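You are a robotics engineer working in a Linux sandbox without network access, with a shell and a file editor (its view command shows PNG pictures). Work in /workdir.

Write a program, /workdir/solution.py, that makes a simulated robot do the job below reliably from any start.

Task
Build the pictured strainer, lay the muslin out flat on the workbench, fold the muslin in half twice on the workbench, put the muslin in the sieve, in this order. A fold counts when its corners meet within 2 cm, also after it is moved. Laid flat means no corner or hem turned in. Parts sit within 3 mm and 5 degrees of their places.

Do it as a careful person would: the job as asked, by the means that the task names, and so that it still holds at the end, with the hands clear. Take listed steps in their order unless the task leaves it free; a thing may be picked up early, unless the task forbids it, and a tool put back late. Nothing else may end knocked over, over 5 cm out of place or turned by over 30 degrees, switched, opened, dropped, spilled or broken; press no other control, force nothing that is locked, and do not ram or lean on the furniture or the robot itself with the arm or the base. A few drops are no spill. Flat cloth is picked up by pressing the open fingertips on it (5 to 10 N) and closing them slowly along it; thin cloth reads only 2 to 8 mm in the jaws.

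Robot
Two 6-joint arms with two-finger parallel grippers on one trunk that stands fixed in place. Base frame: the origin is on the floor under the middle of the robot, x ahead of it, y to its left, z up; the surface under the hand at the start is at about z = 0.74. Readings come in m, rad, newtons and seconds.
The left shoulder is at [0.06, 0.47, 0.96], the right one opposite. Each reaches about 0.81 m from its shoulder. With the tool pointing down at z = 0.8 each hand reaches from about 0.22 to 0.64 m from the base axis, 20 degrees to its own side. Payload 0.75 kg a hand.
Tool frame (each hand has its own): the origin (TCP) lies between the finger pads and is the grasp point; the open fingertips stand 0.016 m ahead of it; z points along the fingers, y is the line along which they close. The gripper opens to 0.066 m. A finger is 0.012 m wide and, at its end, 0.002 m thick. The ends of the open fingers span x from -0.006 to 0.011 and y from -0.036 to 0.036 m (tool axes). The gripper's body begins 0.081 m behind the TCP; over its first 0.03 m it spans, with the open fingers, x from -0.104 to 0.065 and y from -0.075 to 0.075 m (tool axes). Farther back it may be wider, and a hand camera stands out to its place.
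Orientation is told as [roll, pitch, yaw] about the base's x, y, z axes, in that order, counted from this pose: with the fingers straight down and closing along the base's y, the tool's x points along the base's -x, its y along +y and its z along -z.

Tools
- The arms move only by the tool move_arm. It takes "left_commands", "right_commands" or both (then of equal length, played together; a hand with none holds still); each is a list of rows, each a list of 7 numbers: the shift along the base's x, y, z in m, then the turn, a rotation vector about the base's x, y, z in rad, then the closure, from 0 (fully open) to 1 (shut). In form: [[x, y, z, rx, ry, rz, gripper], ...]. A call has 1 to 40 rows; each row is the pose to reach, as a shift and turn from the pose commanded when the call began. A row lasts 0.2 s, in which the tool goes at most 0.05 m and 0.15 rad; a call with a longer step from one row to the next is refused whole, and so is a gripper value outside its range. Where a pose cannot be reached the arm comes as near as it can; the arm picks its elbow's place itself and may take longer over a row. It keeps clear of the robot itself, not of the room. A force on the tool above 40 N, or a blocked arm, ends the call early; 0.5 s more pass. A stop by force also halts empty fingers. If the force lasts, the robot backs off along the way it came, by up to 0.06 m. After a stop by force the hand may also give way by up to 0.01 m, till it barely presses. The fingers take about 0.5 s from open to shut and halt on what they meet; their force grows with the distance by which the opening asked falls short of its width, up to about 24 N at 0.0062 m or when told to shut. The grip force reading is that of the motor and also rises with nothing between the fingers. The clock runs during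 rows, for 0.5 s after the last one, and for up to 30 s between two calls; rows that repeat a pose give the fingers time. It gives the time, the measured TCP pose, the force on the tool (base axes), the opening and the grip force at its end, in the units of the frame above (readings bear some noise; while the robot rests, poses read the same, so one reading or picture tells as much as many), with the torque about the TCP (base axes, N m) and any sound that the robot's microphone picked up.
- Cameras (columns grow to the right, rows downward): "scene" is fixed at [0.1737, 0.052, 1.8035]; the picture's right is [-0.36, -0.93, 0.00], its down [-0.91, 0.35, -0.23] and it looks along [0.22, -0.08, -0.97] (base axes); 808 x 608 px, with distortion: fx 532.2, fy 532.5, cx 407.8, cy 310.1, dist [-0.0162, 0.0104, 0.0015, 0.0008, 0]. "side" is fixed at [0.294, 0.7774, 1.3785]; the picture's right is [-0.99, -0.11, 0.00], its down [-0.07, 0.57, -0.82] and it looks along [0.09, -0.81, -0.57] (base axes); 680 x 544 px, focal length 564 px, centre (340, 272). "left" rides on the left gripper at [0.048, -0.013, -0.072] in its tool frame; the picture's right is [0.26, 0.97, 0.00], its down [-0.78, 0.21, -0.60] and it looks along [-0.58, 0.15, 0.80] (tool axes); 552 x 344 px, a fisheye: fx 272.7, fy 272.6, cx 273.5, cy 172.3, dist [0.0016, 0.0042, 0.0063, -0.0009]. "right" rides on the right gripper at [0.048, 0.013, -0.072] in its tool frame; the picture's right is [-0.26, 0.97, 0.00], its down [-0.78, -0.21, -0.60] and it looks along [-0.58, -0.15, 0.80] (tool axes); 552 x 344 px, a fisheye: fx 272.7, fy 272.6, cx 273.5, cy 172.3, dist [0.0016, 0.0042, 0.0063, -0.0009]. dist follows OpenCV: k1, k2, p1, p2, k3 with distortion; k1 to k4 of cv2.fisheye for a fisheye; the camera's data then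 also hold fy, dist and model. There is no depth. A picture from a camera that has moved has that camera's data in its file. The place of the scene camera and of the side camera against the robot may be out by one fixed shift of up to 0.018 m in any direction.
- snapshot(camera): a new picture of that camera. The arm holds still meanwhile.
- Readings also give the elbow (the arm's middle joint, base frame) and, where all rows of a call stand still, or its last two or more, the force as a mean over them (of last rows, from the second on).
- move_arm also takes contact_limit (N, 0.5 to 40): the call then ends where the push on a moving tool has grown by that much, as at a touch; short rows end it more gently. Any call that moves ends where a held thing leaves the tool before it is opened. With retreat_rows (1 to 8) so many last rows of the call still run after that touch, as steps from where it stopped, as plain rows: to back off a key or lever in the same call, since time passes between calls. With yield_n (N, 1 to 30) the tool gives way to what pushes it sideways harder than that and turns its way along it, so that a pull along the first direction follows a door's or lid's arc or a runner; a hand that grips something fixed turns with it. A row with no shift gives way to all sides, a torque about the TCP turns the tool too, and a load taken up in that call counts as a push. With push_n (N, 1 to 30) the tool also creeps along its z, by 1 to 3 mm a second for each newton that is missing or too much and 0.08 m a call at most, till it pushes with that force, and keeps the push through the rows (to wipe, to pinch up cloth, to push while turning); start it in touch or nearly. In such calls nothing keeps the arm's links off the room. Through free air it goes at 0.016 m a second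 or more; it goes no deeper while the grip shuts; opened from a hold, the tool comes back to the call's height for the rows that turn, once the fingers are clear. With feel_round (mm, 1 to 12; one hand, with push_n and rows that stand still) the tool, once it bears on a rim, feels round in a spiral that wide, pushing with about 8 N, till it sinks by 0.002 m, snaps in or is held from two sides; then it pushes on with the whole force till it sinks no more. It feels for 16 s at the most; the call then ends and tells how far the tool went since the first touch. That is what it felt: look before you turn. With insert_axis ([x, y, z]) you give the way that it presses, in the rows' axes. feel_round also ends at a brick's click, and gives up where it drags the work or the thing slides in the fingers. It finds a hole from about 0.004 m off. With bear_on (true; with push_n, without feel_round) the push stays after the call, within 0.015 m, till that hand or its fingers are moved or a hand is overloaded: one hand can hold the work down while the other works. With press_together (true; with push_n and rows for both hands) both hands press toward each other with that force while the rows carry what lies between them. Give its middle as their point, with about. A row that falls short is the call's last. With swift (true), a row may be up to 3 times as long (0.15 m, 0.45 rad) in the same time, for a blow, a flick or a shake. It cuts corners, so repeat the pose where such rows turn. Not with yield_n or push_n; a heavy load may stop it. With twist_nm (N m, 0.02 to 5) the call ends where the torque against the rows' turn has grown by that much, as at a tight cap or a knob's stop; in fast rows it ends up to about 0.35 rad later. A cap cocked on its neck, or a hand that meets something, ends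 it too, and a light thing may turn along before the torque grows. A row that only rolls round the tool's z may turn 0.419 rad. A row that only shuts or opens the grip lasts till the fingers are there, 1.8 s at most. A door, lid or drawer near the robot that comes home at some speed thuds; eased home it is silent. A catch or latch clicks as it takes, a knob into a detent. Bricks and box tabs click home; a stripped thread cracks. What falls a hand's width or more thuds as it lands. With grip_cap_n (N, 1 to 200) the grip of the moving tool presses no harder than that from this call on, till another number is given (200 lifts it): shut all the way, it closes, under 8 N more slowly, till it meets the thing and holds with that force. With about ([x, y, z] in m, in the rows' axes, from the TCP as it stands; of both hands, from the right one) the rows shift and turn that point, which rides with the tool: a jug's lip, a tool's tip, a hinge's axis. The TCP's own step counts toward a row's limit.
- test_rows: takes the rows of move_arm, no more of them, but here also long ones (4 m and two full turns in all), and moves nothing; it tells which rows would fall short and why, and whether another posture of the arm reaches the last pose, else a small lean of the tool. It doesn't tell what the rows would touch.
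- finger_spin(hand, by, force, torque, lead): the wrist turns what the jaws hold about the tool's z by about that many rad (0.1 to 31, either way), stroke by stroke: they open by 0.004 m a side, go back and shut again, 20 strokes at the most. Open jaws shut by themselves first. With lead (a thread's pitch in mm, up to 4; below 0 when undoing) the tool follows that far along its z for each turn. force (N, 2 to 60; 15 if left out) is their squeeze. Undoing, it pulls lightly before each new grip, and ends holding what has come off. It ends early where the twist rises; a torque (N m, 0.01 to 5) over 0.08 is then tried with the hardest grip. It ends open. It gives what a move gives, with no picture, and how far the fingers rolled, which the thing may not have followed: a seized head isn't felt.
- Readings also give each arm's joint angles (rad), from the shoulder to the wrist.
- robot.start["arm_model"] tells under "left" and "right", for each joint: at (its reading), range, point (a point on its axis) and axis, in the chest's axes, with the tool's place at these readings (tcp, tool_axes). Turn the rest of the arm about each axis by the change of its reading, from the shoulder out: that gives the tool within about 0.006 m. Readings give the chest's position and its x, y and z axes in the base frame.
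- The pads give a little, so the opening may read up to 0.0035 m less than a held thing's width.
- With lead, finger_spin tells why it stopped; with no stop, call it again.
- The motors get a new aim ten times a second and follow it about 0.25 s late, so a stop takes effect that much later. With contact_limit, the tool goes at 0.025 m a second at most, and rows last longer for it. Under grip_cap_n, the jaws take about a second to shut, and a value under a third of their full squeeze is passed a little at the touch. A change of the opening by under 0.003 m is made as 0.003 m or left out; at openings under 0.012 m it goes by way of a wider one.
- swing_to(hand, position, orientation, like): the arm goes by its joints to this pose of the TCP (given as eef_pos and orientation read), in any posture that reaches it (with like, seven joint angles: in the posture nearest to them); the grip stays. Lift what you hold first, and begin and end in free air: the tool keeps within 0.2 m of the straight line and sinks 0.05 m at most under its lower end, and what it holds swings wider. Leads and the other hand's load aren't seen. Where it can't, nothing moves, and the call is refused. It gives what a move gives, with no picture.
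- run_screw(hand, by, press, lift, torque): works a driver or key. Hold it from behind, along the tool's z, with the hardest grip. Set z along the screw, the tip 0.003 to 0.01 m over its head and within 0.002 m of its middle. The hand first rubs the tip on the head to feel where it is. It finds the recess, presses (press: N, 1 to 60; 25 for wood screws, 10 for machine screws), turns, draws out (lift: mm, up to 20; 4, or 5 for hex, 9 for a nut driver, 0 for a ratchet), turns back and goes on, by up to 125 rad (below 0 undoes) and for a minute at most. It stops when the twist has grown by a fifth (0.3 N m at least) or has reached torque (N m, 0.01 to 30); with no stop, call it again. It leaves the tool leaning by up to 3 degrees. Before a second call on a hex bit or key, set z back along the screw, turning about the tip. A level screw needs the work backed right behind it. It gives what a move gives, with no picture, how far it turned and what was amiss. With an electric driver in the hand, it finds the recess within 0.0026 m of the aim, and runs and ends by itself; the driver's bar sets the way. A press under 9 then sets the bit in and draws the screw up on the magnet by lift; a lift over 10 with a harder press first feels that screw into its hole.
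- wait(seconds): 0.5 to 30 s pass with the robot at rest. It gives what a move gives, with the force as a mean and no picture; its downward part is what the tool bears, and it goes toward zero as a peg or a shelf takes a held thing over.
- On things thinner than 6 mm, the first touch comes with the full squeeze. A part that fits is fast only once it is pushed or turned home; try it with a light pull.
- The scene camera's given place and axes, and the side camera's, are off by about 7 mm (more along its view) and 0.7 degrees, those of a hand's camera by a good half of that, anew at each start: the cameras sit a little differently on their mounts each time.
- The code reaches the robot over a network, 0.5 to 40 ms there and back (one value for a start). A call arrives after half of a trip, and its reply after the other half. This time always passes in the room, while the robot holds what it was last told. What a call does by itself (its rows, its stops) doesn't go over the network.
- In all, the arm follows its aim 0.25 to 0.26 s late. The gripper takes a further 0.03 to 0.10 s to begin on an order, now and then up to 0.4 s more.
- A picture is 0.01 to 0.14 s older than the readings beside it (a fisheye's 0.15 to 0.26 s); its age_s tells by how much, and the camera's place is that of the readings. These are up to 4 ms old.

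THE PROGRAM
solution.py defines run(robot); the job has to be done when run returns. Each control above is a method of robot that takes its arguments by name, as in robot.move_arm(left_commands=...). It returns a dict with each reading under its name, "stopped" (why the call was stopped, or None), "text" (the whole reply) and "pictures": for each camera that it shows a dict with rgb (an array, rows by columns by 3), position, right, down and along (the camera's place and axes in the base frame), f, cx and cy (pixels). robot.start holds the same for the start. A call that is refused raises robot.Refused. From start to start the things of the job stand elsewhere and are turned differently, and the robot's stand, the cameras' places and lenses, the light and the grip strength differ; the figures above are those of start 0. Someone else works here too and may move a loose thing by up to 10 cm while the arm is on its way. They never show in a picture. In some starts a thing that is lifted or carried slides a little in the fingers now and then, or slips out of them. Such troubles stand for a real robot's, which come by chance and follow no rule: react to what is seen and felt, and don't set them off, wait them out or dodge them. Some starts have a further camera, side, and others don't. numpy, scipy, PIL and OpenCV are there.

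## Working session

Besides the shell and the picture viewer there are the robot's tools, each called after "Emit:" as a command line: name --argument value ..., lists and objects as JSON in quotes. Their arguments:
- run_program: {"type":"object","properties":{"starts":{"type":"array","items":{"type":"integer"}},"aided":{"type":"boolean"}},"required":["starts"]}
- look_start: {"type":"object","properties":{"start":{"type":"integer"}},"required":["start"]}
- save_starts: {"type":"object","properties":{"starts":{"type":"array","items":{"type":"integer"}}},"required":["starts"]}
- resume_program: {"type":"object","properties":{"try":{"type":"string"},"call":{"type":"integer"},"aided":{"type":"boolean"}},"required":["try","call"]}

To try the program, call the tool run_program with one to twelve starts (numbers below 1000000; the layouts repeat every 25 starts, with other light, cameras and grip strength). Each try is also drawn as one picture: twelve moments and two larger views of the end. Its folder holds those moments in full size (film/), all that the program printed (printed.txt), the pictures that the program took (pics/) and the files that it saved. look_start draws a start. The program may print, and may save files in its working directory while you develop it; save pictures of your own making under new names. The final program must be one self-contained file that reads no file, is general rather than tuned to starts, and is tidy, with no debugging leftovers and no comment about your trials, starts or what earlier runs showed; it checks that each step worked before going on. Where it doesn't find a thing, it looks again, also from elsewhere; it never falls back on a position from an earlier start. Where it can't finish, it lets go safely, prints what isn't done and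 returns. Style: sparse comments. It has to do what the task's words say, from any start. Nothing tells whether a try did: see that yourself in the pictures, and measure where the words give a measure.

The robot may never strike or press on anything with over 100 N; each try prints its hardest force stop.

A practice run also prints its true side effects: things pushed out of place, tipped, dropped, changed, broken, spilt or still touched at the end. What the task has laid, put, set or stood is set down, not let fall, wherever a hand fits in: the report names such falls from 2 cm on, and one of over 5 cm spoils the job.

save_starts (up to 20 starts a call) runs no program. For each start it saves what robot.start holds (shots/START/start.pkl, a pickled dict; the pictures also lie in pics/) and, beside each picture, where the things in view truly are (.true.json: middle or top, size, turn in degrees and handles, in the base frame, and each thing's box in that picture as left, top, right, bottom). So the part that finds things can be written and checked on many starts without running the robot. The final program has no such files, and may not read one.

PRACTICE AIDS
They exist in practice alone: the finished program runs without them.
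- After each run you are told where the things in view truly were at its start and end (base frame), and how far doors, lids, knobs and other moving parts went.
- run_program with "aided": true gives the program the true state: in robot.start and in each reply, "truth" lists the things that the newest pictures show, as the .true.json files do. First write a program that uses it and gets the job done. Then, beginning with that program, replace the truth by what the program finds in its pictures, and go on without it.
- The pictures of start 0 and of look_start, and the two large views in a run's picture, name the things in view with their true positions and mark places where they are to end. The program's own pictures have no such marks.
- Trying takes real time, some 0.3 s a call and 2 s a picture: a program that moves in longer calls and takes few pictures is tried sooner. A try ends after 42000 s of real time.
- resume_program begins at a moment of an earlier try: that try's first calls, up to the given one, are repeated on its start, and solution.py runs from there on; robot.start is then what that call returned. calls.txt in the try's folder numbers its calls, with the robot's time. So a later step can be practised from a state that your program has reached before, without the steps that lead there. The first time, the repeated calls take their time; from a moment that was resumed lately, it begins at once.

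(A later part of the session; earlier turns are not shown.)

View /workdir/v/a.png

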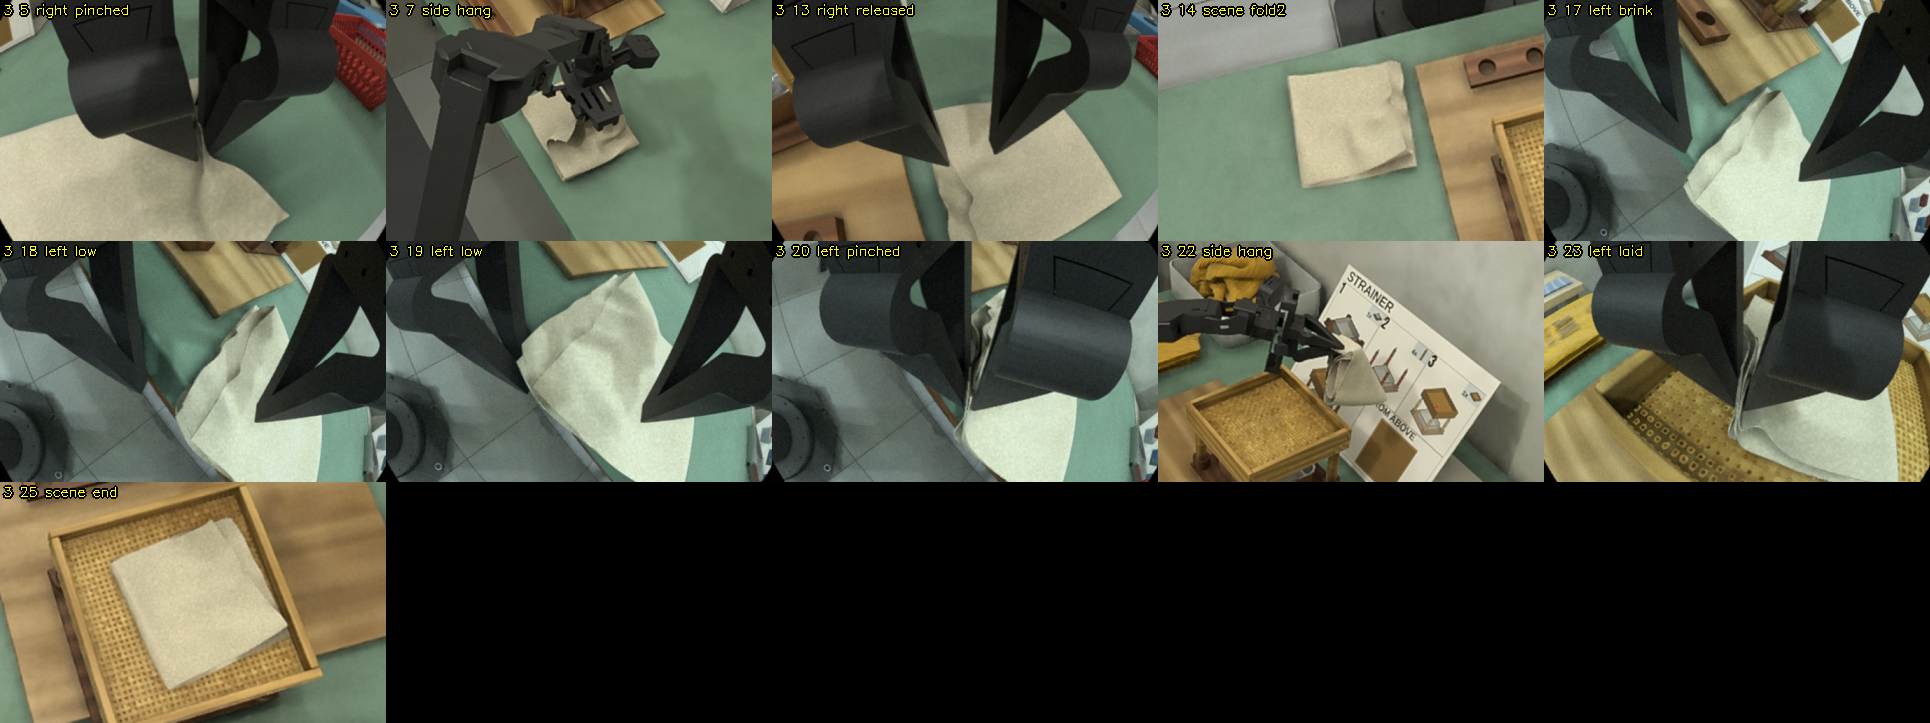

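```bash
cd /workdir; for s in 0 1 9; do echo == $s; grep -v "pinch\|hang\|SHORT" runs/048_start$s/log.txt | cut -c1-90 | sed 's/ # [0-9]*$//; s/the force on the tool.*/force/; s/  */ /g' | paste -sd'|' | sed 's/|state/\n/g' | cut -c1-150; done
```

```text
== 0
built 220|home [-196 -162]|strainer 0.71 [53 52] -4
 238 0.26| spread 0| slide 2 [-75 33]| STOP 269.6 lead<draw<lay<spread<flatten in row 9 (left hand): the held thing left th| SLIP
 286 0.26| spread 1
 322 0.47| spread 2
 364 0.62 69/16z2 121/220z7 57/96z5 0/12z4 at [18 36]| slide 4 [129 -36]
 378 0.63 71/28z1 119/219z4 52/88z2 0/10z5 at [150 6]| slide 4 [ 8 -6]
 394 0.66 70/31z1 115/214z6 40/77z1 0/11z4 at [161 1]| spread 3| slide 2 [-137 35]| SLIP
 448 0.27| spread 4
 472 0.23| spread 5
 505 0.29| spread 6| STOP 528.6 lead<hoist<lay<spread<flatte in row 18 (left hand): the held thing left t| SLIP
 545 0.36| spread 7
 570 0.53 92/52z4 124/251z8 74/105z1 5/7z2 at [-33 36]| spread 8
 608 0.61 100/86z29 64/19z9 4/9z12 100/110z1 at [-74 -10]| slide 4 [82 10]
 623 0.7 76/42z14 11/13z9 4/11z11 101/109z1 at [4 3]| slide 4 [ 4 -3]
 640 0.71 74/42z13 7/13z8 3/12z11 100/107z1 at [ 2 -6]| relay A
 667 0.8 63/42z12 2/14z3 24/19z12 69/72z5 at [-34 6]| slide 4 [42 -6]
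 684 0.82 56/18z8 1/14z6 1/13z12 64/48z1 at [3 7]| slide 4 [ 5 -7]
 700 0.82 56/16z14 3/13z6 4/14z12 63/49z1 at [ -3 -10]| relay B
 730 0.75 74/76z18 70/82z12 41/53z1 3/14z12 at [-38 -12]| slide 4 [46 12]
 746 0.9 18/9z1 0/14z1 51/62z1 2/14z12 at [-3 -5]| relay A
 774 0.93 19/16z1 4/8z1 8/14z1 6/12z12 at [-18 7]| slide 4 [26 -7]
 789 0.91 11/6z1 0/11z1 49/62z1 3/13z12 at [ 1 -3]| spread 9| STOP 808.4 put_down<flatten<_run_code<_ in row 8 (right hand): the held thing left t
 813 0.73 12/7z1 35/18z1 93/107z1 64/33z1 at [92 40]| slide 4 [-39 -40]|FAIL Failure('the muslin does not lie flat') [('run', 2379), ('flatten', 2079)
== 1
 STOP 235.7 mount_sieve<sieve<_run_code< in row 5 (left hand): the held thing left th|built 275|home [-216 -142]|strainer 0.69 [51 51] -3
 293 0.22| spread 0| slide 2 [-52 122]
 328 0.59 88/28z5 130/270z1 29/2z1 5/6z8 at [17 38]| slide 4 [128 -38]
 343 0.69 64/5z8 119/257z1 13/4z1 10/13z8 at [149 -14]| slide 4 [-12 14]
 360 0.69 65/4z8 119/259z1 12/4z1 10/11z8 at [134 -2]| spread 1| slide 2 [-128 16]| slide 2 [ 2 -1]| STOP 411.1 lead<draw<lay<spread<flatten in row 11
 429 0.24| spread 2
 458 0.48| spread 3| STOP 477.1 lead<hoist<lay<spread<flatte in row 16 (right hand): the held thing left | SLIP
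 493 0.25| spread 4
 524 0.35| spread 5| STOP 537.0 lead<hoist<lay<spread<flatte in row 12 (left hand): the held thing left t| SLIP
 555 0.29| spread 6| slide 2 [1 9]
 597 0.33| spread 7
 636 0.36| spread 8
 673 0.79 56/33z37 84/111z25 0/4z11 11/6z17 at [-14 20]| slide 4 [ 69 -20]
 689 0.88 19/5z4 40/33z1 11/5z3 10/6z16 at [ 12 -41]| slide 4 [-4 41]
 704 0.82 31/3z5 68/68z1 40/23z1 13/9z16 at [-31 -41]| spread 9
 738 0.39| spread 10
 765 0.44| spread 11| slide 2 [-9 6]
 820 0.68 93/111z1 93/119z4 17/16z11 36/53z1 at [-78 -2]| slide 4 [86 2]
 835 0.86 26/1z1 29/33z19 0/8z9 42/61z2 at [ 9 -4]| slide 4 [-1 4]
 851 0.89 11/5z1 19/30z19 0/6z9 36/55z2 at [ -3 -17]| relay A
 886 0.88 39/14z12 49/53z13 0/5z9 21/36z8 at [ -4 -16]| slide 4 [17 16]
 901 0.91 0/8z8 17/36z15 0/4z9 31/44z10 at [ -6 -20]| relay B
 931 0.74 2/28z37 0/39z12 87/105z1 75/74z1 at [ 7 -19]| slide 4 [ 1 19]|FAIL Failure('the muslin does not lie flat') [('run', 2379), ('flatten', 2079)
== 9
built 250|home [-208 -142]|strainer 0.74 [50 48] -1
 268 0.21| spread 0| slide 2 [-11 173]
 307 0.34| spread 1
 345 0.8 42/16z3 85/89z34 17/1z3 10/19z1 at [-15 -5]| slide 4 [37 5]
 362 0.92 16/9z1 20/17z1 0/4z3 10/19z1 at [ 0 -20]| slide 4 [ 8 20]
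 377 0.89 29/14z1 33/21z1 0/3z3 11/20z1 at [4 2]| relay A
 410 0.95 0/6z3 13/14z1 0/2z4 10/20z1 at [7 2]| slide 4 [10 -2]
 425 0.92 11/8z1 8/9z1 0/2z3 10/19z1 at [ 7 -5]| smooth l| smooth r
 456 0.93 12/7z1 8/10z1 0/3z3 9/18z1 at [ 7 -5]| half [8 0] seen [ -25 -10 -21 -281] off [ 14 -14 5 -1]| land [0 1] [0 0]| land [0 3] [0 0]| land [ 0 
 569 0.5 129/144z11 129/135z1 2/116z2 5/121z8 at [-117 -45]| spread 0| slide 2 [-19 78]
 609 0.36| spread 1
 660 0.47| spread 2
 694 0.48| spread 3| STOP 726.6 lead<draw<lay<spread<flatten in row 17 (right hand): the held thing left | SLIP
 735 0.55 89/52z25 121/207z23 82/75z6 0/3z13 at [49 90]| spread 4
 761 0.42| spread 5
 792 0.62 92/98z15 112/205z9 47/48z1 0/5z6 at [-35 24]| slide 4 [122 -24]
 806 0.6 97/105z14 116/207z10 44/46z1 0/2z7 at [79 3]| slide 4 [ 7 -3]
 823 0.6 98/107z14 116/207z10 40/43z1 0/2z7 at [88 2]| spread 6| slide 2 [-152 32]
 895 0.28| spread 7
 935 0.7 67/23z21 111/192z1 25/36z1 0/4z1 at [-10 39]| slide 4 [113 -39]
 950 0.93 9/14z13 0/2z1 25/42z1 0/6z1 at [ 59 -26]| slide 4 [-15 26]
 966 0.93 11/15z13 0/1z1 20/25z7 0/6z1 at [ 29 -14]| smooth r
 978 0.94 10/15z13 0/1z1 16/17z7 0/6z1 at [ 28 -14]| half [ 0 10] seen [ 7 -10 11 -281] off [ 4 2 16 7]| land [-2 6] [2 8]| land [-4 9] [2 8]| land [-
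```

```bash
cd /workdir; ls; wc -l src/*.py | tail -50; cat mk.sh
```

```text
__pycache__
big.pkl
bl.sh
cl.sh
crops.py
devlib.py
ed.py
fake.py
hands.py
heaps.pkl
last.sh
lg.sh
m3.sh
mk.sh
mock.py
mock2.py
mock3.py
mock3_all.py
mock3_one.py
mock3_stages.py
pics
raw.py
rl.sh
runs
sheet.py
shots
show.py
solution.py
src
src_v1
src_v2
src_v3
src_v4
src_v5
src_v6
src_v7
src_v8
start0
states
t1.py
t10.py
t11.py
t12.py
t13.py
t14.py
t15.py
t16.py
t17.py
t18.py
t2.py
t20.py
t21.py
t22.py
t23.py
t24.py
t25.py
t26.py
t27.py
t28.py
t29.py
t3.py
t30.py
t31.py
t32.py
t33.py
t34.py
t35.py
t36.py
t37.py
t38.py
t39.py
t4.py
t40.py
t41.py
t42.py
t43.py
t44.py
t45.py
t46.py
t47.py
t5.py
t6.py
t7.py
t8.py
t9.py
tags.py
tr.py
v
w.pkl
   306 src/arm.py
    62 src/arm0.py
   160 src/base.py
   392 src/build.py
   124 src/calib.py
   140 src/cloth.py
   139 src/dev.py
   177 src/edges.py
    34 src/exp1.py
    33 src/exp10.py
    16 src/exp11.py
    67 src/exp12.py
    31 src/exp13.py
    25 src/exp14.py
    68 src/exp15.py
    85 src/exp16.py
     5 src/exp17.py
    26 src/exp18.py
    27 src/exp19.py
    24 src/exp2.py
    16 src/exp20.py
    14 src/exp21.py
    30 src/exp22.py
    13 src/exp23.py
    27 src/exp24.py
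    34 src/exp25.py
    10 src/exp26.py
    31 src/exp27.py
    18 src/exp3.py
    16 src/exp4.py
    13 src/exp5.py
    20 src/exp6.py
     9 src/exp7.py
    67 src/exp8.py
    37 src/exp9.py
   533 src/fold.py
   464 src/fold_gather.py
   192 src/fold_old.py
   521 src/fold_roll.py
    54 src/job.py
   192 src/parts.py
   172 src/reach.py
  4424 total
#!/bin/bash
cd /workdir; cat src/base.py src/edges.py src/arm.py src/reach.py src/parts.py src/calib.py $(ls src/cloth.py 2>/dev/null) src/job.py $(ls src/build.py src/fold.py 2>/dev/null) "$@" > solution.py; python3 -m py_compile solution.py
```

```bash
cd /workdir; cat src/base.py src/arm.py
```

```text
import copy
import re

import cv2
import numpy as np
from scipy import ndimage, optimize
from scipy.spatial.transform import Rotation

BENCH = 0.74
TIP = 0.016
GAPE = 0.066
UP = np.array([0.0, 0.0, 1.0])
DOWN = np.diag([-1.0, 1.0, -1.0])


class Failure(Exception):
    pass


def unit(v):
    v = np.asarray(v, float)
    return v / np.maximum(np.linalg.norm(v, axis=-1, keepdims=True), 1e-12)


def norm(v):
    return np.linalg.norm(v, axis=-1)


def rot(v):
    return Rotation.from_rotvec(v).as_matrix()


def rotvec(R):
    return Rotation.from_matrix(R).as_rotvec()


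def rotz(a):
    return rot([0.0, 0.0, a])


def wrap(a, period=2 * np.pi):
    return (a + period / 2) % period - period / 2


def heading(v):
    return np.arctan2(v[1], v[0])


def toward(a):
    return np.array([np.cos(a), np.sin(a)])


def at(xy, z):
    xy = np.asarray(xy, float)
    return np.concatenate([xy[..., :2], np.broadcast_to(z, xy.shape[:-1])[..., None]], -1)


def frame(R, p):
    T = np.eye(4)
    T[:3, :3], T[:3, 3] = R, p
    return T


def apply(T, points):
    return np.asarray(points, float) @ T[:3, :3].T + T[:3, 3]


inv = np.linalg.inv


class View:
    """A picture with its lens and its camera's pose."""

    def __init__(self, data):
        self.rgb = np.ascontiguousarray(data['rgb'])
        self.h, self.w = self.rgb.shape[:2]
        axes = np.array([data['right'], data['down'], data['along']], float).T
        self.pose = frame(Rotation.from_matrix(axes).as_matrix(), data['position'])
        self.f = np.array([data['f'], data.get('fy', data['f'])], float)
        self.c = np.array([data['cx'], data['cy']], float)
        self.fisheye = data.get('model') == 'fisheye'
        self.dist = np.asarray(data.get('dist', np.zeros(5)), float)

    @property
    def eye(self):
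        return self.pose[:3, 3]

    def _bend(self, xy):
        k1, k2, p1, p2, k3 = self.dist
        x, y = xy[..., 0], xy[..., 1]
        r2 = np.minimum(x * x + y * y, 2.0)
        g = 1 + r2 * (k1 + r2 * (k2 + r2 * k3))
        return np.stack([x * g + 2 * p1 * x * y + p2 * (r2 + 2 * x * x),
                         y * g + p1 * (r2 + 2 * y * y) + 2 * p2 * x * y], -1)

    def _gain(self, angle):
        a, k = angle * angle, self.dist
        return 1 + a * (k[0] + a * (k[1] + a * (k[2] + a * k[3])))

    def lens(self, q):
        if self.fisheye:
            r = np.maximum(np.hypot(q[..., 0], q[..., 1]), 1e-9)
            angle = np.minimum(np.arctan2(r, q[..., 2]), 1.6)
            xy = q[..., :2] * (angle * self._gain(angle) / r)[..., None]
        else:
            xy = self._bend(q[..., :2] / np.maximum(q[..., 2:], 1e-3))
        return xy * self.f + self.c

    def project(self, points):
        return self.lens((np.asarray(points, float) - self.eye) @ self.pose[:3, :3])

    def rays(self, pixels):
        seen = (np.asarray(pixels, float) - self.c) / self.f
        if self.fisheye:
            r = np.maximum(norm(seen), 1e-9)
            angle = r
            for _ in range(6):
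                angle = r / self._gain(angle)
            q = np.concatenate([seen * (np.sin(angle) / r)[..., None], np.cos(angle)[..., None]], -1)
        else:
            xy = seen
            for _ in range(6):
                xy = xy + seen - self._bend(xy)
            q = unit(at(xy, 1.0))
        return q @ self.pose[:3, :3].T

    def ground(self, pixels, z):
        d = self.rays(pixels)
        return self.eye + d * ((z - self.eye[2]) / np.minimum(d[..., 2], -1e-3))[..., None]

    def inside(self, pixels, margin=2):
        u, v = pixels[..., 0], pixels[..., 1]
        return (u > margin) & (v > margin) & (u < self.w - 1 - margin) & (v < self.h - 1 - margin)


def sample(image, pixels, border=cv2.BORDER_REPLICATE):
    """Bilinear values of an image at a 2-d array of pixels."""
    pixels = np.asarray(pixels, np.float32)
    return cv2.remap(image, pixels, None, cv2.INTER_LINEAR, borderMode=border)


class Plan:
    """A raster over a level plane; rows run along -x and columns along -y."""

    def __init__(self, low, high, step):
        self.high, self.step = np.asarray(high, float), step
        self.shape = tuple(np.round((self.high - low) / step).astype(int))

    def world(self, cells):
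        return self.high - np.asarray(cells, float)[..., ::-1] * self.step

    def cell(self, xy):
        return ((self.high - np.asarray(xy, float)[..., :2]) / self.step)[..., ::-1]

    def grid(self):
        return self.world(np.stack(np.meshgrid(np.arange(self.shape[1]), np.arange(self.shape[0])), -1))

    def draw(self, view, z, image=None):
        image = view.rgb if image is None else image
        return sample(image, view.project(at(self.grid(), z)), cv2.BORDER_CONSTANT)


HAND = 0.2
UPPER, FORE, KINK = np.hypot(0.06, 0.3), 0.3, np.arctan2(0.06, 0.3)
LOW = np.array([-2.9, -1.7, 0.45, -2.9, -1.7, -2.9])
HIGH = np.array([2.9, 1.19, 2.95, 2.9, 2.1, 2.9])
STICTION = np.array([3.0, 18.0, 7.0, 1.0, 4.0, 3.5]) * 1e-3
STIFFNESS = np.array([60.0, 150.0, 330.0, 30.0, 60.0, 30.0])
PAD = np.array([0.0025, 0.0, 0.0])


def spin(axis, a):
    c, s = np.cos(a), np.sin(a)
    return np.array([[c, 0, s], [0, 1, 0], [-s, 0, c]] if axis == 1 else [[c, -s, 0], [s, c, 0], [0, 0, 1]])


def between(A, B, t):
    return frame(rot(t * rotvec(B[:3, :3] @ A[:3, :3].T)) @ A[:3, :3], A[:3, 3] + t * (B[:3, 3] - A[:3, 3]))


def apart(A, B):
    return norm(B[:3, 3] - A[:3, 3]), norm(rotvec(B[:3, :3] @ A[:3, :3].T))


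def shifted(T, d):
    return frame(T[:3, :3], T[:3, 3] + d)


class Arm:
    """One arm's kinematics and state. Poses are those of the pads' middle, with the joints' errors taken out."""

    def __init__(self, name, start):
        self.name, self.side = name, 1 if name == 'left' else -1
        self.shoulder = np.array(start['arm_model'][name]['point'][1]) + start['chest position']
        self.errors = np.zeros(6)
        self.read(start)
        self.aim, self.synced = self.told, False
        self.bias, self.stiction, self.drag = np.array([0, 0.005, 0.002, 0, 0.001, 0]), STICTION.copy(), np.zeros(6)
        self.grip = float(np.clip(1 - self.width / GAPE, 0, 1))
        self.mount = self.nominal = inv(self.pose) @ View(start['pictures'][name]).pose

    def read(self, reply):
        n, s = self.name, -self.side
        self.told = told = frame(Rotation.from_euler('xyz', reply[n + '_orientation']).as_matrix() @ DOWN, reply[n + '_eef_pos'])
        joints = np.array(reply[n + '_joint angles'])[[0, 1, 3, 4, 5, 6]] * [s, 1, 1, s, 1, s]
        self.q = self.ik(shifted(told, told[:3, :3] @ PAD), joints)
        if np.abs(self.q - joints).max() > 0.02:
            self.q = joints
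        self.force = np.array(reply[n + '_force'])
        self.width = reply[n + '_width']

    def chain(self, q):
        """Shoulder, elbow and wrist points, and the tool's pose."""
        R = spin(2, q[0]) @ spin(1, q[1])
        elbow = self.shoulder + R @ [0.06, 0.0, 0.3]
        R = R @ spin(1, q[2])
        wrist = elbow + FORE * R[:, 2]
        R = R @ spin(2, q[3]) @ spin(1, q[4]) @ spin(2, q[5])
        return np.array([self.shoulder, elbow, wrist]), frame(R, wrist + R @ (PAD + [0, 0, HAND]))

    def fk(self, q):
        return self.chain(q)[1]

    def ik(self, T, near=None):
        near, most = (np.zeros(6), 2.3) if near is None else (near, np.pi / 2)
        w = apply(T, -PAD - [0, 0, HAND]) - self.shoulder
        bend = np.arccos(np.clip((w @ w - UPPER ** 2 - FORE ** 2) / (2 * UPPER * FORE), -1, 1))
        lift = np.arctan2(np.hypot(w[0], w[1]), w[2]) - np.arctan2(FORE * np.sin(bend), UPPER + FORE * np.cos(bend))
        M = (spin(2, heading(w)) @ spin(1, lift + bend)).T @ T[:3, :3]
        pitch, roll = np.arccos(np.clip(M[2, 2], -1, 1)), np.arctan2(M[1, 2], M[0, 2])
        if abs(wrap(roll - near[3])) > most:
            pitch, roll = -pitch, roll + np.pi
        roll = near[3] + wrap(roll - near[3])
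        twist = heading(((spin(2, roll) @ spin(1, pitch)).T @ M)[:, 0])
        return np.array([heading(w), lift - KINK, bend + KINK, roll, pitch, near[5] + wrap(twist - near[5])])

    def reaches(self, T, margin=0.0):
        q = self.ik(T) - self.errors
        return bool(np.all(q > LOW + margin) and np.all(q < HIGH - margin) and (q[4] > 0.3 or abs(np.sin(q[3]) * np.sin(q[4])) < 0.04))

    def awkward(self, R, p):
        """A cost for each of many poses: infinite out of range, and growing as the wrist straightens out of the arm's plane."""
        w = p - R @ (PAD + [0, 0, HAND]) - self.shoulder
        bend = np.arccos(np.clip((norm(w) ** 2 - UPPER ** 2 - FORE ** 2) / (2 * UPPER * FORE), -1, 1))
        lift = np.arctan2(norm(w[:, :2]), w[:, 2]) - np.arctan2(FORE * np.sin(bend), UPPER + FORE * np.cos(bend))
        out = at(unit(w[:, :2]), 0.0)
        forearm = np.sin(lift + bend)[:, None] * out + np.cos(lift + bend)[:, None] * UP
        across = np.cross(UP, out)
        aside, under, along = (np.sum(R[:, :, 2] * axis, -1) for axis in (across, np.cross(across, forearm), forearm))
        pitch, roll = np.arccos(np.clip(along, -1, 1)), np.abs(np.arctan2(aside, under))
        fine = (lift - KINK - self.errors[1] < HIGH[1]) & (pitch < HIGH[4] - 0.1) & (((pitch > 0.38) & (roll < 1.9)) | (np.abs(aside) < 0.012))
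        return np.where(fine, np.maximum(0.6 - pitch, 0) + 0.3 * np.maximum(roll - 0.8, 0), np.inf)

    @property
    def pose(self):
        return self.fk(self.q + self.errors)

    @property
    def p(self):
        return self.pose[:3, 3]

    @property
    def tip(self):
        return apply(self.pose, [0, 0, TIP])

    def sag(self, q):
        """How far the command must lead the joints against gravity."""
        joints, T = self.chain(q)
        out = np.hypot(*(np.vstack([joints, T[:3, 3]]) - self.shoulder)[:, :2].T)
        hand = 0.65 * out[2] + 0.35 * out[3]
        return -np.array([0, 0.032 * out[1] + 0.013 * out[2] + 0.04 * hand, 0.006 * out[2] + 0.018 * hand - 0.024 * out[1], 0, 0, 0])

    def strain(self, q, force):
        """How far the command must lead the joints for the hand to push with a force."""
        torque = np.array([(self.fk(q + d) - self.fk(q))[:3, 3] @ force for d in np.eye(6) * 1e-6]) / 1e-6
        return torque / STIFFNESS

    def guess_aim(self, stuck):
        """After a stop or a row that fell short, the commanded pose can only be guessed from the joints."""
        C = self.fk(self.q + self.sag(self.q) + self.bias + stuck * self.stiction * self.drag)
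        self.aim, self.synced = shifted(C, -C[:3, :3] @ PAD), False

    def commands(self, poses, forces=None):
        """What to command so that the hand passes through these poses; also the joints' last goals and directions."""
        q, drag, out = self.q, np.zeros(6), []
        lead = self.ik(shifted(self.aim, self.aim[:3, :3] @ PAD), q) - q - self.sag(q) - self.bias
        lead = np.clip(lead, -self.stiction, self.stiction)
        for k, T in enumerate(poses):
            goal = self.ik(T, q + self.errors) - self.errors
            ahead = goal if forces is None else self.ik(shifted(T, 0.002 * unit(forces[k] - 1e-6 * UP)), q + self.errors) - self.errors
            drag, q = np.where(np.abs(ahead - q) > 0.001, np.sign(ahead - q), drag), np.where(np.abs(goal - q) > 0.001, goal, q)
            c = q + self.sag(q) + self.bias + np.where(drag == 0, lead, self.stiction * drag)
            C = self.fk(c if forces is None else c + self.strain(q, forces[k]))
            out.append(shifted(C, -C[:3, :3] @ PAD))
        return out, q, drag

    def row(self, T, grip):
        return np.r_[(T - self.aim)[:3, 3], rotvec(T[:3, :3] @ self.aim[:3, :3].T), grip].tolist()

    def learn(self, start, goal, drag, gain):
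        """Updates the friction model from where the joints came to rest in free air."""
        miss = gain * np.clip(goal - self.q, -0.6 * STICTION - 0.002, 0.6 * STICTION + 0.002) * (drag != 0)
        turned = (drag * self.drag < 0) * np.where(np.abs(goal - start) < 0.06, 0.5, 0.3)
        self.stiction = np.clip(self.stiction + turned * drag * miss, 0.4 * STICTION, 1.7 * STICTION)
        self.bias = np.clip(self.bias + (1 - turned) * miss, -0.01 - STICTION, 0.01 + STICTION)

    def bearing(self, p):
        return heading(np.asarray(p)[:2] - self.shoulder[:2])

    def hold(self, tip, yaw=None, lean=0.0, most=1.3):
        """Pose with the fingertips at a point and the closing line level, leaning out no more than the reach needs."""
        yaw = self.bearing(tip) if yaw is None else yaw
        out = 1.0 if abs(wrap(yaw - self.bearing(tip))) <= np.pi / 2 else -1.0
        for a in np.arange(lean, max(most, lean) + 0.001, 0.03):
            R = spin(2, yaw) @ spin(1, -out * a) @ DOWN
            T = frame(R, tip - TIP * R[:, 2])
            if self.reaches(T):
                break
        return T

    def body(self, q):
        """Balls that cover the arm and hand: middles and radii."""
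        joints, T = self.chain(q)
        t = np.linspace(0, 1, 7)[:, None]
        hand = [[0, 0, 0], [0, 0, -0.05], [0, 0, -0.1], [0, 0, -0.15], [-0.08, 0, -0.1], [0.05, 0, -0.085],
                [0, 0.055, -0.1], [0, -0.055, -0.1]]
        balls = np.vstack([joints[0] + t * (joints[1] - joints[0]), joints[1] + t * (joints[2] - joints[1]), apply(T, hand)])
        return balls, np.array([0.06] * 7 + [0.045] * 7 + [0.02, 0.04, 0.055, 0.05, 0.04, 0.025, 0.03, 0.03])

    def hides(self, eye, points, q=None):
        """Which points the arm hides from an eye."""
        balls, radii = self.body(self.q + self.errors if q is None else q)
        ray = np.asarray(points) - eye
        t = np.clip((balls - eye) @ ray.T / np.sum(ray * ray, -1), 0, 1)
        return np.any(norm(eye + t[..., None] * ray - balls[:, None]) < radii[:, None], 0)


class Rig:
    """Moves the arms and takes pictures."""

    def __init__(self, robot):
        self.robot = robot
        self.left, self.right = self.arms = Arm('left', robot.start), Arm('right', robot.start)
        self.scene_pose, self.halted = None, False

    def other(self, arm):
        return self.left if arm is self.right else self.right

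    def take(self, reply):
        for arm in self.arms:
            arm.read(reply)
        return reply

    def play(self, plans, grips=None, forces=None, gain=0.8, **options):
        """Plays one pose a row for each arm in plans; grips and forces give its closures and pushes by row."""
        grips, forces = grips or {}, forces or {}
        aims = {arm: arm.commands(poses, forces.get(arm)) for arm, poses in plans.items()}
        starts = {arm: arm.q for arm in plans}
        reply = self.send({arm: list(zip(aims[arm][0], grips.get(arm, [arm.grip] * len(plans[arm])))) for arm in plans}, **options)
        for arm, (_, goal, drag) in aims.items():
            free = gain and arm not in forces and not self.halted
            if free and arm.synced:
                arm.learn(starts[arm], goal, drag, gain)
            arm.drag = np.where(drag == 0, arm.drag, drag)
            if free and not arm.synced and np.all(drag[:3] != 0):
                arm.guess_aim(1.0)
        return reply

    def send(self, rows, dogged=False, swift=False):
        """Commands rows of pose and closure. It goes on after a row that falls short, and when dogged after a stop too."""
        done, count, mishaps = 0, len(next(iter(rows.values()))), 0
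        while done < count:
            part, owners = {arm: [(arm.aim, arm.grip)] for arm in rows}, []
            for i in range(done, count):
                steps = [apart(part[arm][-1][0], rows[arm][i][0]) for arm in rows]
                n = int(np.ceil(max(max(d / 0.049, w / 0.147, 1e-3) for d, w in steps) / (3 if swift else 1)))
                if len(owners) + n > 40:
                    break
                for arm, way in part.items():
                    way += [(between(way[-1][0], rows[arm][i][0], j / n), rows[arm][i][1]) for j in range(1, n + 1)]
                owners += [i] * n
            commands = {arm.name + '_commands': [arm.row(*row) for row in way[1:]] for arm, way in part.items()}
            reply = self.take(self.robot.move_arm(**commands, **({'swift': True} if swift else {})))
            short = [arm for arm in rows if arm.name + ' hand out of reach' in reply['text']]
            self.halted = bool(reply['stopped'] or short)
            row = self.halted and re.search(r'row (\d+)', reply['stopped'] or reply['text'].split('out of reach')[1])
            last = min(int(row[1]), len(owners)) if row else len(owners)
            for arm, way in part.items():
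                arm.aim, arm.grip = way[last]
                if reply['stopped'] or arm in short:
                    arm.guess_aim(0.0 if reply['stopped'] else 0.5)
            done, mishaps = owners[last - 1] + 1, mishaps + self.halted
            if mishaps > 8 or (reply['stopped'] and not dogged):
                break
        return reply

    def allows(self, arm, poses):
        """Whether the robot would follow these poses, which it doesn't where it comes too near itself."""
        rows = [arm.row(T, arm.grip) for T in arm.commands(poses)[0]]
        return 'would fall short' not in self.robot.test_rows(**{arm.name + '_commands': rows})['text']

    def swing(self, arm, T):
        """Goes to a pose by an absolute command, so that the commanded pose is known again."""
        aim = arm.commands([T])[0][0]
        q = arm.ik(T) * [-arm.side, 1, 1, -arm.side, 1, -arm.side]
        angles = Rotation.from_matrix(aim[:3, :3] @ DOWN).as_euler('xyz')
        self.take(self.robot.swing_to(hand=arm.name, position=aim[:3, 3].tolist(), orientation=angles.tolist(),
                                      like=np.insert(q, 2, 0.0).tolist()))
        arm.aim, arm.synced = aim, True

    def press(self, goals, newtons, rows=3):
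        """Pushes straight down with hands that bear on something at about these poses."""
        forces = -UP * np.linspace(0, newtons, rows + 1)[1:, None]
        return self.play({arm: [T] * rows for arm, T in goals.items()}, forces={arm: forces for arm in goals})

    def move(self, paths, step=0.04, grip=None, rest=0, **options):
        """Leads each arm in paths through its poses; the arms pass them together and ease into the last."""
        paths = {arm: [arm.pose, *poses] for arm, poses in paths.items()}
        count = len(next(iter(paths.values())))
        spans = [max(max(d / step, w / max(0.125, 3 * step - 0.02), 1e-6) for d, w in (apart(*p[i:i + 2]) for p in paths.values()))
                 for i in range(count - 1)]
        marks = np.r_[0, np.cumsum(spans)]
        ease = [e for e in (0.5, 0.12) if e < 0.7 * marks[-1] and e * step > 0.002]
        top = marks[-1] - (ease[0] if ease else 0)
        times = [*np.linspace(0, top, int(np.ceil(top)) + 1)[1:], *(marks[-1] - np.array([*ease[1:], 0] if ease else []))]
        times += [marks[-1]] * rest
        index = np.clip(np.searchsorted(marks, times) - 1, 0, count - 2)
        plans = {arm: [between(p[i], p[i + 1], (t - marks[i]) / spans[i]) for i, t in zip(index, times)]
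                 for arm, p in paths.items()}
        return self.play(plans, None if grip is None else {arm: [grip] * len(times) for arm in plans}, **options)

    def go(self, arm, *poses, **options):
        return self.move({arm: poses}, **options)

    def ease_down(self, arm, goal):
        """Comes down to a pose so that every joint arrives turning as it would on the further way down."""
        q = arm.ik(goal, arm.q)
        turn = arm.ik(shifted(goal, -0.012 * UP), q) - q
        turn += np.where(turn < -1e-4, -0.007, 0.007)
        return self.play({arm: [arm.fk(q - turn * t) for t in (1, 1, 1, 0.8, 0.6, 0.4, 0.25, 0.13, 0.05, 0)]}, gain=0.55)

    def settle(self, goals, within=0.001, tries=3):
        """Corrects what is left between the hands and their goals."""
        for _ in range(tries):
            off = {arm: [T] for arm, T in goals.items() if apart(arm.pose, T)[0] > within or apart(arm.pose, T)[1] > 12 * within}
            if not off:
                break
            self.move(off)

    def jaws(self, widths, rows=1, **options):
        """Opens or shuts hands to these widths, evenly over so many rows."""
        ramps = {arm: np.linspace(arm.grip, np.clip(1 - w / GAPE, 0, 1), rows + 1)[1:] for arm, w in widths.items()}
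        return self.send({arm: [(arm.aim, g) for g in ramp] for arm, ramp in ramps.items()}, **options)

    def wait(self, seconds):
        return self.take(self.robot.wait(seconds=seconds))

    def look(self, arm=None):
        """A picture from a hand's camera or the scene camera, with the camera's calibrated pose."""
        name = arm.name if arm else 'scene'
        view = View(self.robot.snapshot(camera=name)['pictures'][name])
        if arm:
            view.pose = arm.pose @ arm.mount
        elif self.scene_pose is not None:
            view.pose = self.scene_pose
        return view
```

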